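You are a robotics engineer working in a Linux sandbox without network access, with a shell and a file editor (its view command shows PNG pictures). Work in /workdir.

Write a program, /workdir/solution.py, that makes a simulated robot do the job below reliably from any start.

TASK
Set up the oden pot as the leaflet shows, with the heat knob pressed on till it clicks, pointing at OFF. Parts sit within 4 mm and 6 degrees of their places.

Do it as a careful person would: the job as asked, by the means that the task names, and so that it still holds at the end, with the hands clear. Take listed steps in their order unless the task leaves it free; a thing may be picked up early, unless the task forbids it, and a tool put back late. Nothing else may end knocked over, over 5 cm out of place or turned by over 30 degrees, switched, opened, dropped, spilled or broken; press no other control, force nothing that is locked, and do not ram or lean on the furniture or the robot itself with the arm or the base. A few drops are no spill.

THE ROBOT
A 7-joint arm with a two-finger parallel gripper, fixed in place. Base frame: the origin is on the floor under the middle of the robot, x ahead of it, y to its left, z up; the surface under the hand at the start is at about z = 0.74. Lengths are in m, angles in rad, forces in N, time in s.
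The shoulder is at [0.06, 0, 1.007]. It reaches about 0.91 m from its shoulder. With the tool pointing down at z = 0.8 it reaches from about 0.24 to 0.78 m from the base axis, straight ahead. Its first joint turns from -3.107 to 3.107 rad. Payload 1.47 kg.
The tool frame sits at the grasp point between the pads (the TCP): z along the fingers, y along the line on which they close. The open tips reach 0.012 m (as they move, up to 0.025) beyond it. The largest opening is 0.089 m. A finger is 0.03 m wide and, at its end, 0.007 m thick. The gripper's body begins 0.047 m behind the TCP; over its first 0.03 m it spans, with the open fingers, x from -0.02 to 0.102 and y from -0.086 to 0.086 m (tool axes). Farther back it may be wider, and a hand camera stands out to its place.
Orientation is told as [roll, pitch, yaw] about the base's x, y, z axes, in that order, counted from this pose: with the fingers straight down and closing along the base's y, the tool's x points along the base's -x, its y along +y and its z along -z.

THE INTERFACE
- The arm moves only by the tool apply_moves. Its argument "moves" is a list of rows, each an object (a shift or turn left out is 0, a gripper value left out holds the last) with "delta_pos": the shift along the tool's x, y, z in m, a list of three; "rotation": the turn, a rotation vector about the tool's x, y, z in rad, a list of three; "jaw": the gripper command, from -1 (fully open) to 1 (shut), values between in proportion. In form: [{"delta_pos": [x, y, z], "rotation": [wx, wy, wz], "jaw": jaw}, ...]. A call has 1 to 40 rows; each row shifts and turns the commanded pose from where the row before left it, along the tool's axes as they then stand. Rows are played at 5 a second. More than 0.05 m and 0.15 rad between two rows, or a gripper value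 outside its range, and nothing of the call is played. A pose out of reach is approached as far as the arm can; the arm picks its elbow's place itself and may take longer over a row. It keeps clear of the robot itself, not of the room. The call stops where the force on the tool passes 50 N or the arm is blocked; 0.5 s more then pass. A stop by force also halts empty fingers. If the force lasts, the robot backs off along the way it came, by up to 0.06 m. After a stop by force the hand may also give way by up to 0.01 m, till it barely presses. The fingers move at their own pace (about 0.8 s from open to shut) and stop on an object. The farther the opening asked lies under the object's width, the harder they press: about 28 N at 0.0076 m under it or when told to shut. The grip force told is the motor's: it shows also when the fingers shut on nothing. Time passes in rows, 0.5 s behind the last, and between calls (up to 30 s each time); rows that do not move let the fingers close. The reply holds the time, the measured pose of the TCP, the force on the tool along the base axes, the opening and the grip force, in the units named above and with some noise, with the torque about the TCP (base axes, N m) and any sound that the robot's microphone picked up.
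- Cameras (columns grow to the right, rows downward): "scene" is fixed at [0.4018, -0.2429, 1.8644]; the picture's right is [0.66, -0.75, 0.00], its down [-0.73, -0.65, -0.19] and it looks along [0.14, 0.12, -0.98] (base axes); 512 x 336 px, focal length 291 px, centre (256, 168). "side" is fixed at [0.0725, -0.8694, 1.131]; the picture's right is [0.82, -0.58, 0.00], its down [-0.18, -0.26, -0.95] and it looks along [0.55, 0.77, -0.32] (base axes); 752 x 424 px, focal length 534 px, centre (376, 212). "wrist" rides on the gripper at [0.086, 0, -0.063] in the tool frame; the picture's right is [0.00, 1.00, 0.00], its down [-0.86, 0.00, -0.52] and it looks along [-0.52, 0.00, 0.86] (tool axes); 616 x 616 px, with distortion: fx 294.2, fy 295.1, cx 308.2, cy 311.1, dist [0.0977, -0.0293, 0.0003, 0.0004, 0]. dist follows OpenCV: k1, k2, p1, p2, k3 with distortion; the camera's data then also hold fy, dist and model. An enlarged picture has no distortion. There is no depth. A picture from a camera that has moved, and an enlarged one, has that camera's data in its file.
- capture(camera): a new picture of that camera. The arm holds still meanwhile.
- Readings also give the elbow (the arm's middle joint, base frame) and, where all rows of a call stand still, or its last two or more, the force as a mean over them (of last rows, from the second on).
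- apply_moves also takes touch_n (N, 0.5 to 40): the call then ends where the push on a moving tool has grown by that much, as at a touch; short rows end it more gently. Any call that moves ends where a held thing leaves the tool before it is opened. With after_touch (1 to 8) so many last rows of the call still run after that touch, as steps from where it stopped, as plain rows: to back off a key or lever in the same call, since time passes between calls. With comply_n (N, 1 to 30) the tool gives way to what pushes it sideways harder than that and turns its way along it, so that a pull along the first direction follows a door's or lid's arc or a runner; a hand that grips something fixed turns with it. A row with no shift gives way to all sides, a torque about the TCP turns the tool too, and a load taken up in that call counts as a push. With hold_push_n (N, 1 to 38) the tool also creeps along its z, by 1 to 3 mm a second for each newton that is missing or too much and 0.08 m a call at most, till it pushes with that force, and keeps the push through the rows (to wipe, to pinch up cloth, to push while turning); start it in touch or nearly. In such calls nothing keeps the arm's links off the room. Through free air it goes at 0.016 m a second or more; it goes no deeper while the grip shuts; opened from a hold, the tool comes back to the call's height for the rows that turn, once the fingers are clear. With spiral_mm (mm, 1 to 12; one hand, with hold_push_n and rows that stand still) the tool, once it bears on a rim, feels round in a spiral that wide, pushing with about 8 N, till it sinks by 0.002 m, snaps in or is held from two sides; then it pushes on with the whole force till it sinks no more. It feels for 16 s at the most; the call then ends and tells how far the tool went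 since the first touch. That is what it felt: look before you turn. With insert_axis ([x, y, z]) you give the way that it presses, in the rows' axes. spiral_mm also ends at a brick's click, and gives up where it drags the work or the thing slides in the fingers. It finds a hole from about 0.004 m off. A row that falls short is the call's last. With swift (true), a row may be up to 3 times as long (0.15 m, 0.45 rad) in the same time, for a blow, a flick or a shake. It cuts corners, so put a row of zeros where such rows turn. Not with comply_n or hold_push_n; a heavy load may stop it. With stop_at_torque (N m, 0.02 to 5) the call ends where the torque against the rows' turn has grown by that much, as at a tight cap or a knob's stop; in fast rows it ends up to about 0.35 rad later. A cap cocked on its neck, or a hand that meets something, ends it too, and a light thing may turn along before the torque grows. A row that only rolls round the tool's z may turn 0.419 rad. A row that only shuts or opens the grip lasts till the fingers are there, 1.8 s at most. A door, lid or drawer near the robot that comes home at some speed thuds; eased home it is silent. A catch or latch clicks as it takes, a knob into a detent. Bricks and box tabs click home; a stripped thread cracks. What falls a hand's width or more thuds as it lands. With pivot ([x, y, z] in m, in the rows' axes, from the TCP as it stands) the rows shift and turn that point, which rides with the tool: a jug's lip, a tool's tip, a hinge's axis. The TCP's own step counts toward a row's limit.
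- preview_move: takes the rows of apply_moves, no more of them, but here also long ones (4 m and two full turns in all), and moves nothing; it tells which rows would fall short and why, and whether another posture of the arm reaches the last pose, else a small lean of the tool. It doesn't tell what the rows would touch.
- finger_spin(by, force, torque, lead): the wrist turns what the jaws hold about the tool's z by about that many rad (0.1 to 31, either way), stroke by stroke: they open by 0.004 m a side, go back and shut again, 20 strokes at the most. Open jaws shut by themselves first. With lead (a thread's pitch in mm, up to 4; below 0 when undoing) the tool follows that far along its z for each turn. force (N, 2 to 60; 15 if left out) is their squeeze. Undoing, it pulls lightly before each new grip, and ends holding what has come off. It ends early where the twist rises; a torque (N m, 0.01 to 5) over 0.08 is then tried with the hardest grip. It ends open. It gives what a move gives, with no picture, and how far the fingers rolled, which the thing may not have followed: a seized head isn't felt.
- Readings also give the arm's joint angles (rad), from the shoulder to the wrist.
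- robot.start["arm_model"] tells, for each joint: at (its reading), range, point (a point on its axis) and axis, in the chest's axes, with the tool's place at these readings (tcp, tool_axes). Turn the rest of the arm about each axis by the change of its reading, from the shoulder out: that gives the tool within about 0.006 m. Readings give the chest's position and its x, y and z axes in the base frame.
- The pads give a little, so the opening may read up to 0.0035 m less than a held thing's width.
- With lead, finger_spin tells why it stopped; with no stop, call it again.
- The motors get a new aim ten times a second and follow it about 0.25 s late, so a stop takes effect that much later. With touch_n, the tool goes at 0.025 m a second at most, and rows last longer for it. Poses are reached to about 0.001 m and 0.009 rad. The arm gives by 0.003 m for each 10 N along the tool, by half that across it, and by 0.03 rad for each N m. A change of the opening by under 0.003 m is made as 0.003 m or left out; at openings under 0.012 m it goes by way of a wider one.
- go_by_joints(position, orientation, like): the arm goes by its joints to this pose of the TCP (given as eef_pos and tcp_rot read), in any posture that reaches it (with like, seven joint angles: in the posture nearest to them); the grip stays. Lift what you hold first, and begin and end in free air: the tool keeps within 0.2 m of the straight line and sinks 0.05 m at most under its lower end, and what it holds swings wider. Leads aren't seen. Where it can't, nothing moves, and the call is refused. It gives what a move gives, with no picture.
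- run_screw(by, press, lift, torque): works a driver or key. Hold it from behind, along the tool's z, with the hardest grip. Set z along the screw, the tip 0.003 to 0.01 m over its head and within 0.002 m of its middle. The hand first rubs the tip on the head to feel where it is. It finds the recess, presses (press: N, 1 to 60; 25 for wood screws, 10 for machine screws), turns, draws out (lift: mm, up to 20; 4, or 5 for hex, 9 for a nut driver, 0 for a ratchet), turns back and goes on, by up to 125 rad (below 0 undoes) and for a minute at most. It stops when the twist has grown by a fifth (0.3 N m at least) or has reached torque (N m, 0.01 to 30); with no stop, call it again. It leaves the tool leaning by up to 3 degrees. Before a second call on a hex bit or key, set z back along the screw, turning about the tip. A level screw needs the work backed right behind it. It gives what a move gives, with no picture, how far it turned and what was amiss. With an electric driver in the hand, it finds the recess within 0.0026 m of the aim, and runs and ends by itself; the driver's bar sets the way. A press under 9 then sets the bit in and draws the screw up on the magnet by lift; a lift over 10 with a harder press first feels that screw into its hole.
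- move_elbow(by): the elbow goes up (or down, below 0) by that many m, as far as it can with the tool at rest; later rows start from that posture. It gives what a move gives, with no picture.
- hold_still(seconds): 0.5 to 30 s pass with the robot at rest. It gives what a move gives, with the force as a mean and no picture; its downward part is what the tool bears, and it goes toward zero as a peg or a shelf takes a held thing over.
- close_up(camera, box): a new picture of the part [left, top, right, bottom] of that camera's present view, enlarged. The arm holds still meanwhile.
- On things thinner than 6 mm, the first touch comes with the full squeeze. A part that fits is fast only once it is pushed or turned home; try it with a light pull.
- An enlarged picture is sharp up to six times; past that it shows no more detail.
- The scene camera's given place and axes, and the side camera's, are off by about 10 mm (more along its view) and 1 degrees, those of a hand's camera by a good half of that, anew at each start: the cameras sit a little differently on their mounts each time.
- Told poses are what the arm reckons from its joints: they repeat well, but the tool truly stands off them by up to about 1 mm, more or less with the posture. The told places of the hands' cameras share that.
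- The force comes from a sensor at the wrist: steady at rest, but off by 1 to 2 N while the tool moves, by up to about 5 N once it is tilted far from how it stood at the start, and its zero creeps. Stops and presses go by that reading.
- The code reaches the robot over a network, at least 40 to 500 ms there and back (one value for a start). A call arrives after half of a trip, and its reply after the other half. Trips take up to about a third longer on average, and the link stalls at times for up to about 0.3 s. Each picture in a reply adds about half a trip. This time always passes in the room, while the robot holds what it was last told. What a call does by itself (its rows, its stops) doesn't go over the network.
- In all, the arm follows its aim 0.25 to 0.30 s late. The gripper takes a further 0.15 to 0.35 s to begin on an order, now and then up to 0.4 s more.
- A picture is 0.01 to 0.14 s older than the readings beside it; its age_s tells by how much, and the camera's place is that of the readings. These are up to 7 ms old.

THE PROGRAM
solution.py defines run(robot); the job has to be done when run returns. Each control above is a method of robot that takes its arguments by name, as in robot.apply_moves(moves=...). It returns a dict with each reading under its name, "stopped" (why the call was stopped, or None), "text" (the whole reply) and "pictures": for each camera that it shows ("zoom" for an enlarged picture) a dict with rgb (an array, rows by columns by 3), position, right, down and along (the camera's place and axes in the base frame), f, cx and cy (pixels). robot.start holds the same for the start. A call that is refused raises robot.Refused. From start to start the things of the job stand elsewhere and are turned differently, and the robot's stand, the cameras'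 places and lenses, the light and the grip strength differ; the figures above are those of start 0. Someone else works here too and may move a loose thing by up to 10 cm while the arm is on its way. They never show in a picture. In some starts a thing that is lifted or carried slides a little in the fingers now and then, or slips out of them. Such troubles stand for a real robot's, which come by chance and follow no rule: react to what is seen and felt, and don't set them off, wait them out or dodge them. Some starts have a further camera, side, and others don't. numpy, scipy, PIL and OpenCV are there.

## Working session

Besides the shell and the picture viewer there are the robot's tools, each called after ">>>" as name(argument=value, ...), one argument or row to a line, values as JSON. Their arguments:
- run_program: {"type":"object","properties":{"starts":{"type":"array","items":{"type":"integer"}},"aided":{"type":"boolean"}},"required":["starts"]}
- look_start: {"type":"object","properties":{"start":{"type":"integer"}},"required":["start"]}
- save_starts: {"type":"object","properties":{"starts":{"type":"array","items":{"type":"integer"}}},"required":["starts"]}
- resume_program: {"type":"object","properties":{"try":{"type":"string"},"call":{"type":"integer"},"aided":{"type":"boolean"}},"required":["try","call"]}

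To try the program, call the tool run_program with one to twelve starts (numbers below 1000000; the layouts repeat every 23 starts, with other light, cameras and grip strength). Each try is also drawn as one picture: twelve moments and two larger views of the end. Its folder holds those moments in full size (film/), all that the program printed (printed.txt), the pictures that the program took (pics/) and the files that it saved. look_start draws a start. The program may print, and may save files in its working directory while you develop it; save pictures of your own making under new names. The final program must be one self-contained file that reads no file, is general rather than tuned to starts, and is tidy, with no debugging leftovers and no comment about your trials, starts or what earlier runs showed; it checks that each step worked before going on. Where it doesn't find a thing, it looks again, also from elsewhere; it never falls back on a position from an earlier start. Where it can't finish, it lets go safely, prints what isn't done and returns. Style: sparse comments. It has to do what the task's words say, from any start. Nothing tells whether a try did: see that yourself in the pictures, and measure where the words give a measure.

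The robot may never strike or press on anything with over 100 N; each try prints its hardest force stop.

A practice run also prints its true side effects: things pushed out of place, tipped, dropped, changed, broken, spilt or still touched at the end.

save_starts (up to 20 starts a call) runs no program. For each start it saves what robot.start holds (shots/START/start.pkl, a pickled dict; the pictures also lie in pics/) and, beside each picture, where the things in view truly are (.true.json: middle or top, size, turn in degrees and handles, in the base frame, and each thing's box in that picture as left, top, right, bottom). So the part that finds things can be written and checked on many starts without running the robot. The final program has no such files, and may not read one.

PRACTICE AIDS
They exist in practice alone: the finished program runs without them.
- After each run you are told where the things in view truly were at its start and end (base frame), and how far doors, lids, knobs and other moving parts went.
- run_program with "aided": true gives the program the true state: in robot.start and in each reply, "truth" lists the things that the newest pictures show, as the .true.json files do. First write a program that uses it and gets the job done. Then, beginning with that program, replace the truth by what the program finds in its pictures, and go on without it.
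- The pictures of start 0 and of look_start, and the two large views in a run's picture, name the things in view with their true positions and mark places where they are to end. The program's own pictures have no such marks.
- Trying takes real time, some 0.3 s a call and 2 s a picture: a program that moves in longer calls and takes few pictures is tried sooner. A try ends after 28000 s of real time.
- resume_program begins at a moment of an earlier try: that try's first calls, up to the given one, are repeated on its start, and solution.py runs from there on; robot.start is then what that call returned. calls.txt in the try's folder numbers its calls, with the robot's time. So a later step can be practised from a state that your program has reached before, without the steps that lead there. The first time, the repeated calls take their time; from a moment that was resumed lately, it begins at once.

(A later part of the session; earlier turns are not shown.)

```bash
cd /workdir/dev && wc -l src/*.py && cat src/a_geom.py src/b_kinds.py src/c_arm.py
```

```text
   215 src/a_geom.py
   150 src/b_kinds.py
   147 src/c_arm.py
   136 src/d_view.py
   180 src/e_plan.py
   239 src/f_find.py
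   777 src/g_job.py
    38 src/x1.py
    36 src/x_drops.py
    26 src/x_resume.py
    38 src/y_truth.py
    46 src/z_aid.py
    15 src/zz_run.py
  2043 total
"""Sets up the oden pot in the leaflet's order, measuring everything with the hand camera."""
from collections import namedtuple
from itertools import chain, islice, product

import cv2
import numpy as np
from scipy.optimize import least_squares
from scipy.spatial import ConvexHull
from scipy.spatial.transform import Rotation

MM = 1e-3
PI = np.pi
TABLE = 0.74
SHOULDER = np.array([0.06, 0.0])
DOWN = np.diag([1.0, -1.0, -1.0])
RANDOM = np.random.default_rng(0)


class Trouble(Exception):
    """A step did not work out."""


class Stuck(Exception):
    """There is no way to go on."""


# ---------------------------------------------------------------- geometry

def turn(vector):
    return cv2.Rodrigues(np.array(vector, float))[0]


def about_z(angle):
    return turn([0, 0, angle])


def rotvec(R):
    return Rotation.from_matrix(R[:3, :3]).as_rotvec()


def frame(position=(0, 0, 0), R=np.eye(3)):
    T = np.eye(4)
    T[:3, :3], T[:3, 3] = R, position
    return T


def straight(T):
    """Takes the rounding errors out of a frame."""
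    return frame(T[:3, 3], turn(rotvec(T)))


def upright(x, y, z, yaw=0.0):
    return frame((x, y, z), about_z(yaw))


def inverse(T):
    return frame(-T[:3, :3].T @ T[:3, 3], T[:3, :3].T)


def apply(T, points):
    return np.asarray(points) @ T[:3, :3].T + T[:3, 3]


def shifted(T, x=0.0, y=0.0, z=0.0):
    return frame((x, y, z)) @ T


def yaw_of(T):
    return np.arctan2(T[1, 0] - T[0, 1], T[0, 0] + T[1, 1])


def tilt_of(T):
    return np.arccos(np.clip(T[2, 2], -1, 1))


def wrap(angle, period=2 * PI):
    return (angle + period / 2) % period - period / 2


def unit(vectors):
    return vectors / (np.linalg.norm(vectors, axis=-1, keepdims=True) + 1e-12)


def to_polar(T):
    """Radius, azimuth, height, lean (two values) and heading of a tool pose, seen from the shoulder."""
    x, y = T[:2, 3] - SHOULDER
    azimuth = np.arctan2(y, x)
    R = about_z(-azimuth) @ T[:3, :3]
    lean = unit(np.cross([0, 0, -1.0], R[:, 2])) * np.arccos(np.clip(-R[2, 2], -1, 1))
    flat = turn(-lean) @ R
    return np.array([np.hypot(x, y), azimuth, T[2, 3], lean[0], lean[1], np.arctan2(flat[1, 0], flat[0, 0])])


def from_polar(state):
    radius, azimuth, height, lean_x, lean_y, heading = state
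    x, y = SHOULDER + radius * np.array([np.cos(azimuth), np.sin(azimuth)])
    return frame((x, y, height), about_z(azimuth) @ turn([lean_x, lean_y, 0]) @ about_z(heading) @ DOWN)


def oblong(x0, x1, y0, y1, z):
    return np.array([[x0, y0, z], [x1, y0, z], [x1, y1, z], [x0, y1, z]]) * MM


def ring(radius, z, x=0.0, y=0.0, count=16):
    a = (np.arange(count) + 0.5) * 2 * PI / count
    return np.c_[x + radius * np.cos(a), y + radius * np.sin(a), np.full(count, z)] * MM


def along(a, b, spacing):
    return np.linspace(a, b, int(np.linalg.norm(b - a) / spacing) + 2)


class Solid:
    """A convex body between two outlines."""

    def __init__(self, first, second):
        self.first, self.second = first, second
        self.corners = np.vstack([first, second])
        self.planes = np.unique(ConvexHull(self.corners).equations.round(6), axis=0)

    def skin(self, spacing):
        """Points on its sides and ends."""
        rims = []
        for outline in (self.first, self.second):
            centre = outline.mean(0)
            for share in np.linspace(0, 1, int(np.abs(outline - centre).max() / spacing) + 2)[1:-1]:
                rims.append(centre + share * (outline - centre))
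        for share in np.linspace(0, 1, int(np.abs(self.second - self.first).max() / spacing) + 2):
            rims.append(self.first + share * (self.second - self.first))
        return np.vstack([along(a, b, spacing)[1:] for rim in rims for a, b in zip(rim, np.roll(rim, 1, 0))])

    def hides(self, eye, points, margin):
        """Which points are behind it, seen from the eye; a margin above zero swells it."""
        normals, offsets = self.planes[:, :3], self.planes[:, 3] - margin
        here, there = points @ normals.T + offsets, normals @ eye + offsets
        cross = here / np.where(here == there, 1e-12, here - there)
        enter = np.where(here > 0, np.where(there > 0, 2, cross), 0).max(1)
        leave = np.where((here <= 0) & (there > 0), cross, 1).min(1)
        return enter < leave

    def distances(self, eye, rays):
        """How far along each ray it lies; infinite where the ray misses it."""
        planes = self.planes.astype(np.float32)
        rates = planes[:, :3] @ rays.T
        cross = -(planes[:, :3] @ eye + planes[:, 3])[:, None] / np.where(rates == 0, 1e-9, rates)
        enter, leave = np.where(rates < 0, cross, 0).max(0), np.where(rates >= 0, cross, np.inf).min(0)
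        return np.where(enter < leave, enter, np.inf)


def box(x0, x1, y0, y1, z0, z1):
    return Solid(oblong(x0, x1, y0, y1, z0), oblong(x0, x1, y0, y1, z1))


def drum(r0, r1, z0, z1, x=0.0, y=0.0):
    return Solid(ring(r0, z0, x, y), ring(r1, z1, x, y))


def tray(x, y, wall, floor, top):
    return [box(-x, x, -y, y, 0, floor), box(-x, x, -y, wall - y, 0, top), box(-x, x, y - wall, y, 0, top),
            box(-x, wall - x, -y, y, 0, top), box(x - wall, x, -y, y, 0, top)]


# An edge point is a row: place, direction, the normals of its two faces, and 1 if it only shows as a contour.

UP = np.array([0, 0, 1.0])


def stroke(a, b, first, second, spacing=5.0, contour=0):
    a, b = np.array(a, float), np.array(b, float)
    count = max(2, int(np.linalg.norm(b - a) / spacing))
    points = a + (b - a) * np.linspace(0, 1, count + 2)[1:-1, None]
    return np.c_[points * MM, np.tile(np.r_[unit(b - a), first, second, contour], (count, 1))]


def outline(corners, normal, spacing=5.0):
    return np.vstack([stroke(a, b, normal, normal, spacing) for a, b in zip(corners, np.roll(corners, -1, 0))])


def brim(x0, x1, y0, y1, z, up=1, out=1, spacing=5.0):
    """The four edges between a level face and the walls that face out or in."""
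    corners = oblong(x0, x1, y0, y1, z) / MM
    return np.vstack([stroke(a, b, up * UP, out * unit(np.cross(b - a, UP)), spacing)
                      for a, b in zip(corners, np.roll(corners, -1, 0))])


def posts(x, y, z0, z1, spacing=5.0):
    return np.vstack([stroke((i * x, j * y, z0), (i * x, j * y, z1), (i, 0, 0), (0, j, 0), spacing)
                      for i, j in product((1, -1), repeat=2)])


def circle(radius, z, first=(0, 1), second=(0, 1), x=0.0, y=0.0, count=36):
    """The faces' normals are given as outward and upward parts."""
    out = ring(1 / MM, 0, count=count)
    return np.c_[ring(radius, z, x, y, count), np.cross(UP, out), first[0] * out + first[1] * UP,
                 second[0] * out + second[1] * UP, np.zeros(count)]


def flank(r0, r1, z0, z1, spacing=5.0):
    out = ring(1 / MM, 0, count=32)
    normals = np.roll(out, 1, 0) + out + 2 * (r0 - r1) / (z1 - z0) * UP
    return np.vstack([stroke(r0 * o + z0 * UP, r1 * o + z1 * UP, a, b, spacing, 1)
                      for o, a, b in zip(out, normals, np.roll(normals, -1, 0))])


def dots(places, z):
    """Points that show from all sides."""
    return np.array([[x * MM, y * MM, z * MM, 1, 0, 0, *UP, *-UP, 0] for x, y in places])


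def facing(edges, eyes):
    """Which edge points are turned to each eye."""
    first, second = [eyes @ n.T > (n * edges[:, :3]).sum(1) for n in (edges[:, 6:9], edges[:, 9:12])]
    return np.where(edges[:, 12] > 0, first != second, first | second)


# ---------------------------------------------------------------- the things (mm, from the middle of their foot)

# across: the closing line's angle, None on round things; floor: lowest height for the fingertips;
# slack: how far the closing line may be off, so that the thing turns into line; rough: a cost, on grips that
# only serve to set it down elsewhere; side: the roll about x after which this is a grip from above.
Grip = namedtuple('Grip', 'x y across floor width opening slack rough side', defaults=(0.0, 0.0, 0.0))


# Bounds on warmth, greenness and brightness, counted from the table's colour.
COLOURS = {'table': ((-1, -1, -9), (0.1, 1, 9)), 'grey': ((0.22, -0.04, -9), (0.52, 0.04, 9)),
           'white': ((0.22, -0.04, 0.15), (0.52, 0.04, 9)), 'dark': ((0.2, -0.04, -9), (0.5, 0.06, -0.15)),
           'wood': ((0.58, 0.025, -9), (1.2, 0.16, 9)), 'brown': ((0.55, -0.2, -9), (1.3, -0.02, 0.3)),
           'cool': ((-1, -1, -9), (0.5, 1, 9)), 'warm': ((0.35, -0.03, -9), (1.2, 0.16, 9)),
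           'copper': ((1.0, -1, -9), (9, 0.02, -0.1)), 'yellow': ((0.4, 0.05, -9), (1.5, 1, 9))}


class Kind:
    """period: the turn after which it looks the same; sides: the quarter turns by which it can topple."""

    def __init__(self, name, solids, edges, paint, period, grips=(), details=(), sides=0):
        self.name, self.solids, self.period, self.grips, self.sides = name, solids, period, grips, sides
        self.round = any(grip.across is None for grip in grips)
        self.edges = np.vstack([*edges, *details])
        self.sketch = np.random.default_rng(0).permutation(np.vstack(edges))[:200]
        self.paint = np.vstack([np.zeros((0, 13))] + list(paint.values()))
        self.tints = np.array([list(COLOURS).index(colour) for colour, spots in paint.items() for _ in spots], int)
        self.skin = np.vstack([solid.skin(0.012) for solid in solids])
        self.height = self.skin[:, 2].max()
        self.radius = np.linalg.norm(self.skin[:, :2], axis=1).max()
        self.middle = frame((0, 0, self.height / 2))

    def rolled(self, angle):
        """A turn about the line through its middle along x."""
        return self.middle @ frame(R=turn([angle, 0, 0])) @ inverse(self.middle)


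def divider(name, half, slots, mouth, spots):
    """The slots run from the middle height to the edge at the height of the mouth."""
    edges, holes = [posts(half, 1.5, 0, 56), brim(-half, half, -1.5, 1.5, 56 - mouth, up=np.sign(28 - mouth))], []
    for left, right in zip([-half] + [x + 4.3 for x in slots], [x - 4.3 for x in slots] + [half]):
        edges.append(brim(left, right, -1.5, 1.5, mouth, up=np.sign(mouth - 28)))
    for side, x, end in product((1, -1), slots, (1, -1)):
        edges.append(stroke((x + 2.2 * end, 1.5 * side, 28), (x + 2.2 * end, 1.5 * side, 5 + 0.82 * mouth), (0, side, 0), (0, side, 0), 3))
    for side, column, z in product((1, -1), range(-8, 9), (32.1, 43.4)):
        x = 12.05 * column
        if abs(x) < half - 8 and min(abs(x - slot) for slot in slots) > 6:
            holes += [np.r_[(x + 2 * i) * MM, 1.5 * side * MM, (z + 2 * j) * MM, j, 0, i, 0, side, 0, 0, side, 0, 0]
                      for i, j in ((1, 0), (-1, 0), (0, 1), (0, -1))]
    grips = [Grip(x, 0, PI / 2, 30, 3, 15) for x in spots]
    grips += [Grip(x, 0, PI / 2, floor, 3, 15, 0, floor / 20 - 1, side)
              for x, floor, side in product((0, 42, -42, half - 24, 24 - half, half - 10, 10 - half), (30, 41, 49), (0, PI))]
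    grips += [Grip(x, 0, PI / 2, 27.7, 56, 68, 0, 2, side) for x, side in product((0, 20, -20, 45, -45), (PI / 2, -PI / 2))]
    return Kind(name, [box(-half, half, -1.5, 1.5, 0, 56)], edges, {}, PI, grips, details=holes, sides=2)


def lid(name, period, pierced):
    grips = [Grip(x, 0, PI / 2, 17, 12, 35) for x in (0, 15, -15)]
    grips += [Grip(x, 0, PI / 2, 17, 12, 70, 0.9, 0.5) for x in (0, 25, -25)]
    edges = [brim(-55, 55, -83, 83, 14), brim(-55, 55, -83, 83, 5.3, up=-1), brim(-45.5, 45.5, -5.5, 5.5, 35.5)]
    board, middle = dots(product((-49, 20, 49), (-76, -40, 0, 40, 76)), 12), dots(ring(9 / MM, 0, -16.3 / MM, 39.3 / MM, 5)[:, :2], 10)
    if pierced:
        edges.append(circle(27, 14, x=-16.3, y=39.3, count=60))
    paint = {'wood': board, 'cool': middle} if pierced else {'wood': np.vstack([board, middle, middle * np.r_[-1, -1, np.ones(11)]])}
    return Kind(name, [box(-55, 55, -83, 83, 5.3, 14), box(-46, 46, -6, 6, 14, 36), box(-45, 45, -70, 70, 0, 5.3)],
                edges, paint, period, grips)


HEATER = Kind('oden heater',
              [box(-156, 156, -95, 95, 0, 24), box(-156, 156, -95, -83, 0, 70), box(-156, 156, 83, 95, 0, 70),
               box(-156, -144, -95, 95, 0, 70), box(82, 156, -95, 95, 0, 70), drum(3, 3, 70, 82, 119, -45),
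               drum(25, 25, 70, 80, 119, 42)],
              [outline(oblong(84.2, 154.2, -80, -10, 70.3) / MM, UP, 3), circle(66, 24.7, x=-31, count=80), circle(19.8, 24.7, x=-31),
               brim(-155, 155, -94.4, 94.4, 70, spacing=8), circle(25, 80, x=119, y=42)],
              {'brown': dots([*product((-150, -75, 0, 75, 150), (-89, 89)), (-150, -30), (-150, 30), (95, 3), (145, 3)], 70),
               'white': dots(product((100, 138), (-64, -45, -26)), 70), 'grey': circle(42, 24.7, x=-31, count=8)}, 2 * PI)
STAND = Kind('divider stand', [box(-65, 65, -50, 50, 0, 24)],
             [brim(-65, 65, -50, 50, 0, up=-1), posts(65, 50, 0, 24)]
             + [brim(-65, 65, *ends, 24, spacing=8) for ends in ((-50, -38.3), (-33.7, -2.3), (2.3, 33.7), (38.3, 50))],
             {'wood': dots(product((-56, -20, 20, 56), (-44, -18, 18, 44)), 22)}, PI)
LEAFLET = Kind('leaflet', [Solid(oblong(0, 193, -210, 210, 0), oblong(136, 142, -210, 210, 265))],
               [outline([(138, 210, 265), (0, 210, 1), (0, -210, 1), (138, -210, 265)], (-0.87, 0, 0.5), 10)],
               {'white': outline([(135, 204, 260), (3, 204, 6), (3, -204, 6), (135, -204, 260)], (-0.87, 0, 0.5), 40)}, 2 * PI)
KNOB = Kind('heat knob', [drum(17, 15.6, 0, 19.2)],
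            [circle(15.6, 19.2, (1, 0.3)), circle(17, 0, (1, 0), (0, -1)), flank(17, 17, 0, 11, 3), circle(4, 0, (0, -1), (0, -1), count=16),
             outline([(4.25, 13.2, 20), (4.25, -4, 20), (0, -16.8, 20), (-4.25, -4, 20), (-4.25, 13.2, 20)], UP, 1.5)],
            {'dark': dots(product((-10, 10), (-6, 0, 6)), 15), 'white': stroke((0, -10, 20), (0, 14, 20), UP, UP, 7)},
            2 * PI, [Grip(0, 0, None, 4, 34, 55), Grip(0, 0, None, 3, 34, 55, 0, 0.5, PI)], sides=2)
PAN = Kind('inner pan', tray(110, 80, 2.8, 3.5, 70),
           [brim(-110, 110, -80, 80, 70), brim(-107.2, 107.2, -77.2, 77.2, 70, out=-1), posts(110, 80, 0, 70, 8),
            brim(-110, 110, -80, 80, 0, up=-1, spacing=12), brim(-107.2, 107.2, -77.2, 77.2, 3.5, up=0, out=-1, spacing=12)],
           {'grey': dots(product((-100, -35, 35, 100), (-70, 0, 70)), 66)}, PI, [Grip(0, y, PI / 2, 48, 3, 25) for y in (78.6, -78.6)])
LONG = divider('long divider', 106, (-36.2, 36.2), 56, (0, 20, -20, 45, -45))
SHORT = divider('short divider', 76, (0,), 0, (28, -28, 42, -42))
SLOTS = ((LONG, 36), (SHORT, 0), (SHORT, -36))
RACK = Kind('loaded stand', STAND.solids + [box(-kind.radius / MM, kind.radius / MM, y - 1.5, y + 1.5, 10, 66) for kind, y in SLOTS],
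            [brim(-kind.radius / MM, kind.radius / MM, y + 2.5, y + 5.5, 66) for kind, y in SLOTS] + [STAND.edges[::3]],
            {'warm': dots(product((-45, 0, 45), (-44, -18, 18)), 24)}, 2 * PI)
BASKET = Kind('tofu basket', tray(28, 28, 2, 3, 33) + [box(-25.3, 25.3, -2, 2, 0, 57)],
              [brim(-28, 28, -28, 28, 33, spacing=3), brim(-25.3, 25.3, -2, 2, 57, spacing=3), brim(-27, 27, -27, 27, 0, up=-1),
               posts(27, 27, 0, 32), posts(25.3, 2, 35, 57)],
              {'copper': np.vstack([dots(product((-20, 20), repeat=2), z) for z in (6, 25)] + [dots([(-18, 0), (0, 0), (18, 0)], 48)])}, PI,
              [Grip(0, 0, PI / 2, 36, 4, 22), Grip(0, 0, PI / 2, 40, 4, 14), Grip(0, 0, PI / 2, 36, 4, 45, 0.6, 0.5),
               Grip(0, 0, 0, 8, 56, 84, 0.3, 0.5), Grip(0, 0, PI / 2, 8, 56, 84, 0.3, 0.5)], sides=1)
PIERCED = lid('pierced lid', 2 * PI, True)
PLAIN = lid('plain lid', PI, False)
WARMER = Kind('sake warmer', [drum(24.7, 24.7, 0, 125)],
              [circle(24.5, 125, (1, 0)), circle(21.5, 125), circle(24.9, 118, (1, 0), (1, 0)), circle(24.9, 100, (1, 0), (1, 0)),
               circle(24.5, 0, (1, 0), (0, -1)), flank(24.5, 24.5, 0, 125, 8)],
              {'yellow': circle(24.9, 109, (1, 0), (1, 0), count=16), 'dark': circle(12, 125, count=6)}, 0,
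              [Grip(0, 0, None, 101, 49, 68), Grip(0, 0, None, 50, 49, 68, 0, 0.05)], sides=1)
MUSTARD = Kind('mustard pot', [drum(19, 23.2, 0, 14), drum(23.2, 23.2, 14, 40), drum(21, 18, 40, 46), drum(5, 6, 46, 55)],
               [circle(6, 55, (1, 0), count=16), circle(18.1, 45.9, (1, 1)), circle(20.7, 42.3, (1, 1), (1, 1)),
                circle(23.2, 40, (1, 0), (1, 1)), circle(19, 0, (1, 0), (0, -1)), flank(23.2, 23.2, 16, 40)],
               {'yellow': circle(23.2, 26, (1, 0), (1, 0), count=16), 'brown': circle(12, 46, count=8)}, 0,
               [Grip(0, 0, None, 15, 46, 66)], sides=1)

FENCE = Kind('room beside the table', [box(0, 300, -600, 600, 0, 500)], [posts(1, 1, 0, 1)], {}, PI)


def joined(things):
    """The first thing with the others in it, as one kind that shows what is seen from above."""
    places = [inverse(things[0].pose) @ thing.pose for thing in things]
    solids = [Solid(apply(T, solid.first), apply(T, solid.second)) for T, thing in zip(places, things) for solid in thing.kind.solids]

    def from_above(rows, T):
        rows = np.c_[apply(T, rows[:, :3]), (rows[:, 3:12].reshape(-1, 3) @ T[:3, :3].T).reshape(-1, 9), rows[:, 12]]
        return rows[~np.any([solid.hides(UP, rows[:, :3], -0.001) for solid in solids], axis=0)]

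    kind = things[0].kind
    paint = {list(COLOURS)[tint]: from_above(kind.paint[kind.tints == tint], places[0]) for tint in set(kind.tints)}
    return Kind(kind.name, solids, [from_above(thing.kind.edges, T) for T, thing in zip(places, things)], paint, kind.period)


class Thing:
    """pose is None while it is not known; last is where it was then seen or lost; sure: it needs no closer look."""

    def __init__(self, kind, pose=None):
        self.kind, self.pose, self.last, self.sure, self.placed = kind, pose, None, False, False
        self.tries, self.cramped, self.failed_holds, self.past_pushes = 0, False, [], []

    def meets(self, points):
        local = apply(inverse(self.pose), points)
        return any((local @ solid.planes[:, :3].T + solid.planes[:, 3] < 0.001).all(1).any() for solid in self.kind.solids)

    def lose(self):
        self.last = self.last if self.pose is None else self.pose
        self.pose, self.sure, self.placed = None, False, False



# ---------------------------------------------------------------- the arm

def tip_reach(width):
    """How far the fingertips stand beyond the TCP at an opening."""
    return np.interp(width / MM, [0, 12, 34, 50, 70, 89], [24.7, 25.3, 24.8, 23.1, 18.9, 12.5]) * MM


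def finger_solids(width):
    """Each finger is a pad, a rib on its back and a knuckle."""
    half, tip = width / MM / 2, tip_reach(width) / MM
    parts = [box(-15, 15, half, half + 7.3, tip - 38, tip), box(-7, 7, half, half + 15, tip - 38, tip - 8),
             Solid(oblong(-15, 15, half, half + 15, tip - 38), oblong(-15, 15, half, half + 42, -47))]
    return parts + [Solid(part.first * [1, -1, 1], part.second * [1, -1, 1]) for part in parts]


PALM = np.vstack([solid.skin(0.015) for solid in (box(-25, 25, -86, 86, -85, -47), box(0, 104, -30, 30, -95, -45),
                                                  drum(48, 48, -270, -85))])
BALL = unit(np.array([p for p in product(np.linspace(-1, 1, 7), repeat=3) if max(map(abs, p)) == 1 and p[2] <= 0]))
FELL_SHORT = 'the arm fell short'


class Arm:
    def __init__(self, robot):
        self.robot = robot
        start, model = robot.start, robot.start['arm_model']
        chest = frame(start['chest position'], np.array(start['chest axes']).T)
        self.zero, self.limits = np.array(model['at']), np.array(model['range'])
        self.pivots, self.axes = apply(chest, model['point']), unit(np.array(model['axis']) @ chest[:3, :3].T)
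        self.tool = chest @ frame(model['tcp'], Rotation.from_matrix(np.array(model['tool_axes']).T).as_matrix())
        self.sounds = []
        self.read(start)
        self.aim = self.pose

    def forward(self, joints):
        R, shift, pivots, axes = np.eye(3), np.zeros(3), [], []
        for pivot, axis, angle in zip(self.pivots, self.axes, joints - self.zero):
            pivots.append(R @ pivot + shift)
            axes.append(R @ axis)
            R = R @ turn(axis * angle)
            shift = pivots[-1] - R @ pivot
        return frame(shift, R) @ self.tool, np.array(pivots), np.array(axes)

    def solve(self, T):
        """Joint angles for a pose with the elbow up, or None where it is too near the arm's limits."""
        _, azimuth, _, _, _, heading = to_polar(T)
        joints = np.array([azimuth, 0.3, 0, 1.4, 0, 1.3, -heading])
        for _ in range(25):
            now, pivots, axes = self.forward(joints)
            error = np.r_[T[:3, 3] - now[:3, 3], cv2.Rodrigues(T[:3, :3] @ now[:3, :3].T)[0].ravel()]
            if np.abs(error).max() < 1e-4:
                inside = np.all(joints > self.limits[:, 0] + 0.1) and np.all(joints < self.limits[:, 1] - 0.1)
                return joints if inside and 0.66 < joints[3] < 2.7 and joints[5] > 0.12 and abs(joints[6]) < 2.7 else None
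            jacobian = np.vstack([np.cross(axes, now[:3, 3] - pivots).T, axes.T])
            jacobian[:, 2] = 0
            step = jacobian.T @ np.linalg.solve(jacobian @ jacobian.T + 1e-5 * np.eye(6), error)
            joints += step * min(1, 0.4 / np.abs(step).max())
            joints[3] = max(joints[3], 0.5)
        return None

    def within_reach(self, T):
        """The pose, leaned outward or righted as far as it takes to reach it."""
        state = to_polar(T)
        for angle, way in product(np.arange(0, 1.2, 0.04), ([0, 1], unit(state[3:5]))):
            leaned = from_polar(state - angle * np.r_[0, 0, 0, way, 0])
            if self.solve(leaned) is not None:
                return leaned
        return T

    def link_points(self, joints):
        pivots = self.forward(joints)[1]
        wrist, elbow = pivots[5], pivots[3]
        return np.vstack([wrist + 0.075 * BALL] + [wrist + s * (elbow - wrist) + 0.06 * BALL for s in (0.25, 0.5)])

    def read(self, reply):
        R = Rotation.from_euler('xyz', reply['tcp_rot']).as_matrix() @ np.diag([-1.0, 1, -1])
        self.reply, self.pose, self.width = reply, frame(reply['eef_pos'], R), reply['width']
        self.joints = np.array(reply['joint angles'])
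        self.sounds += [reply['heard']] if reply.get('heard') else []
        return reply

    def jump(self, T):
        """Goes to a pose by the joints, which also sets the posture right."""
        joints = self.solve(T)
        angles = Rotation.from_matrix(T[:3, :3] @ np.diag([-1.0, 1, -1])).as_euler('xyz')
        try:
            reply = self.robot.go_by_joints(position=T[:3, 3].tolist(), orientation=angles.tolist(),
                                            like=None if joints is None else joints.tolist())
        except self.robot.Refused:
            return False
        self.read(reply)
        self.aim = self.pose if reply['stopped'] else T
        return not reply['stopped']

    def play(self, poses, **options):
        """Runs through the poses, a row each; tells why it was stopped, if it was."""
        for first in range(0, len(poses), 40):
            batch = [self.aim] + list(poses[first:first + 40])
            steps = [inverse(a) @ b for a, b in zip(batch, batch[1:])]
            rows = [{'delta_pos': step[:3, 3].tolist(), 'rotation': rotvec(step).tolist()} for step in steps]
            stopped = self.read(self.robot.apply_moves(moves=rows, **options))['stopped']
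            self.aim = batch[-1]
            if 'out of reach' in self.reply['text'] or np.linalg.norm((self.aim - self.pose)[:3, 3]) > 0.03:
                stopped = stopped or FELL_SHORT
            if stopped:
                kept = np.linalg.norm(rotvec(inverse(self.aim) @ self.pose)) < 0.012
                self.aim = frame(self.pose[:3, 3], (self.aim if kept else self.pose)[:3, :3])
                return stopped
        return None

    def line(self, T, pace=0.02, **options):
        shift, twist = T[:3, 3] - self.aim[:3, 3], rotvec(inverse(self.aim) @ T)
        count = int(max(np.linalg.norm(shift) / pace, np.linalg.norm(twist) / 0.07)) + 1
        shares = np.arange(1, count + 1) / count
        return self.play([frame(self.aim[:3, 3] + s * shift, self.aim[:3, :3] @ turn(s * twist)) for s in shares], **options)

    def settle(self, T):
        """Goes to a nearby pose and takes out any drift between the aim and the measured pose."""
        for _ in range(3):
            stopped = self.line(T)
            error = inverse(T) @ self.pose
            if stopped or (np.linalg.norm(error[:3, 3]) < 0.001 and np.linalg.norm(rotvec(error)) < 0.01):
                return stopped
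            self.aim = self.pose
        return None

    def set_opening(self, width):
        self.read(self.robot.apply_moves(moves=[{'jaw': float(np.clip(1 - width / 0.0445, -1, 1))}, {}]))
        return self.width

    def feel(self):
        return np.array(self.read(self.robot.hold_still(seconds=0.5))['mean force'])


def spread(states, pace):
    """Rows through polar waypoints, easing off at each one."""
    poses = []
    for a, b in zip(states, states[1:]):
        change = b - a
        length = max(np.linalg.norm(change[:3] * [1, max(a[0], b[0]), 1]) / pace,
                     (abs(change[1] + change[5]) + np.linalg.norm(change[3:5]) + 0.5 * abs(change[1])) / (2.8 * pace))
        if length > 0.01:
            weights = np.ones(int(length) + 2)
            weights[[0, -1]] = 0.5
            poses += [from_polar(a + share * change) for share in np.cumsum(weights) / weights.sum()]
    return poses
```

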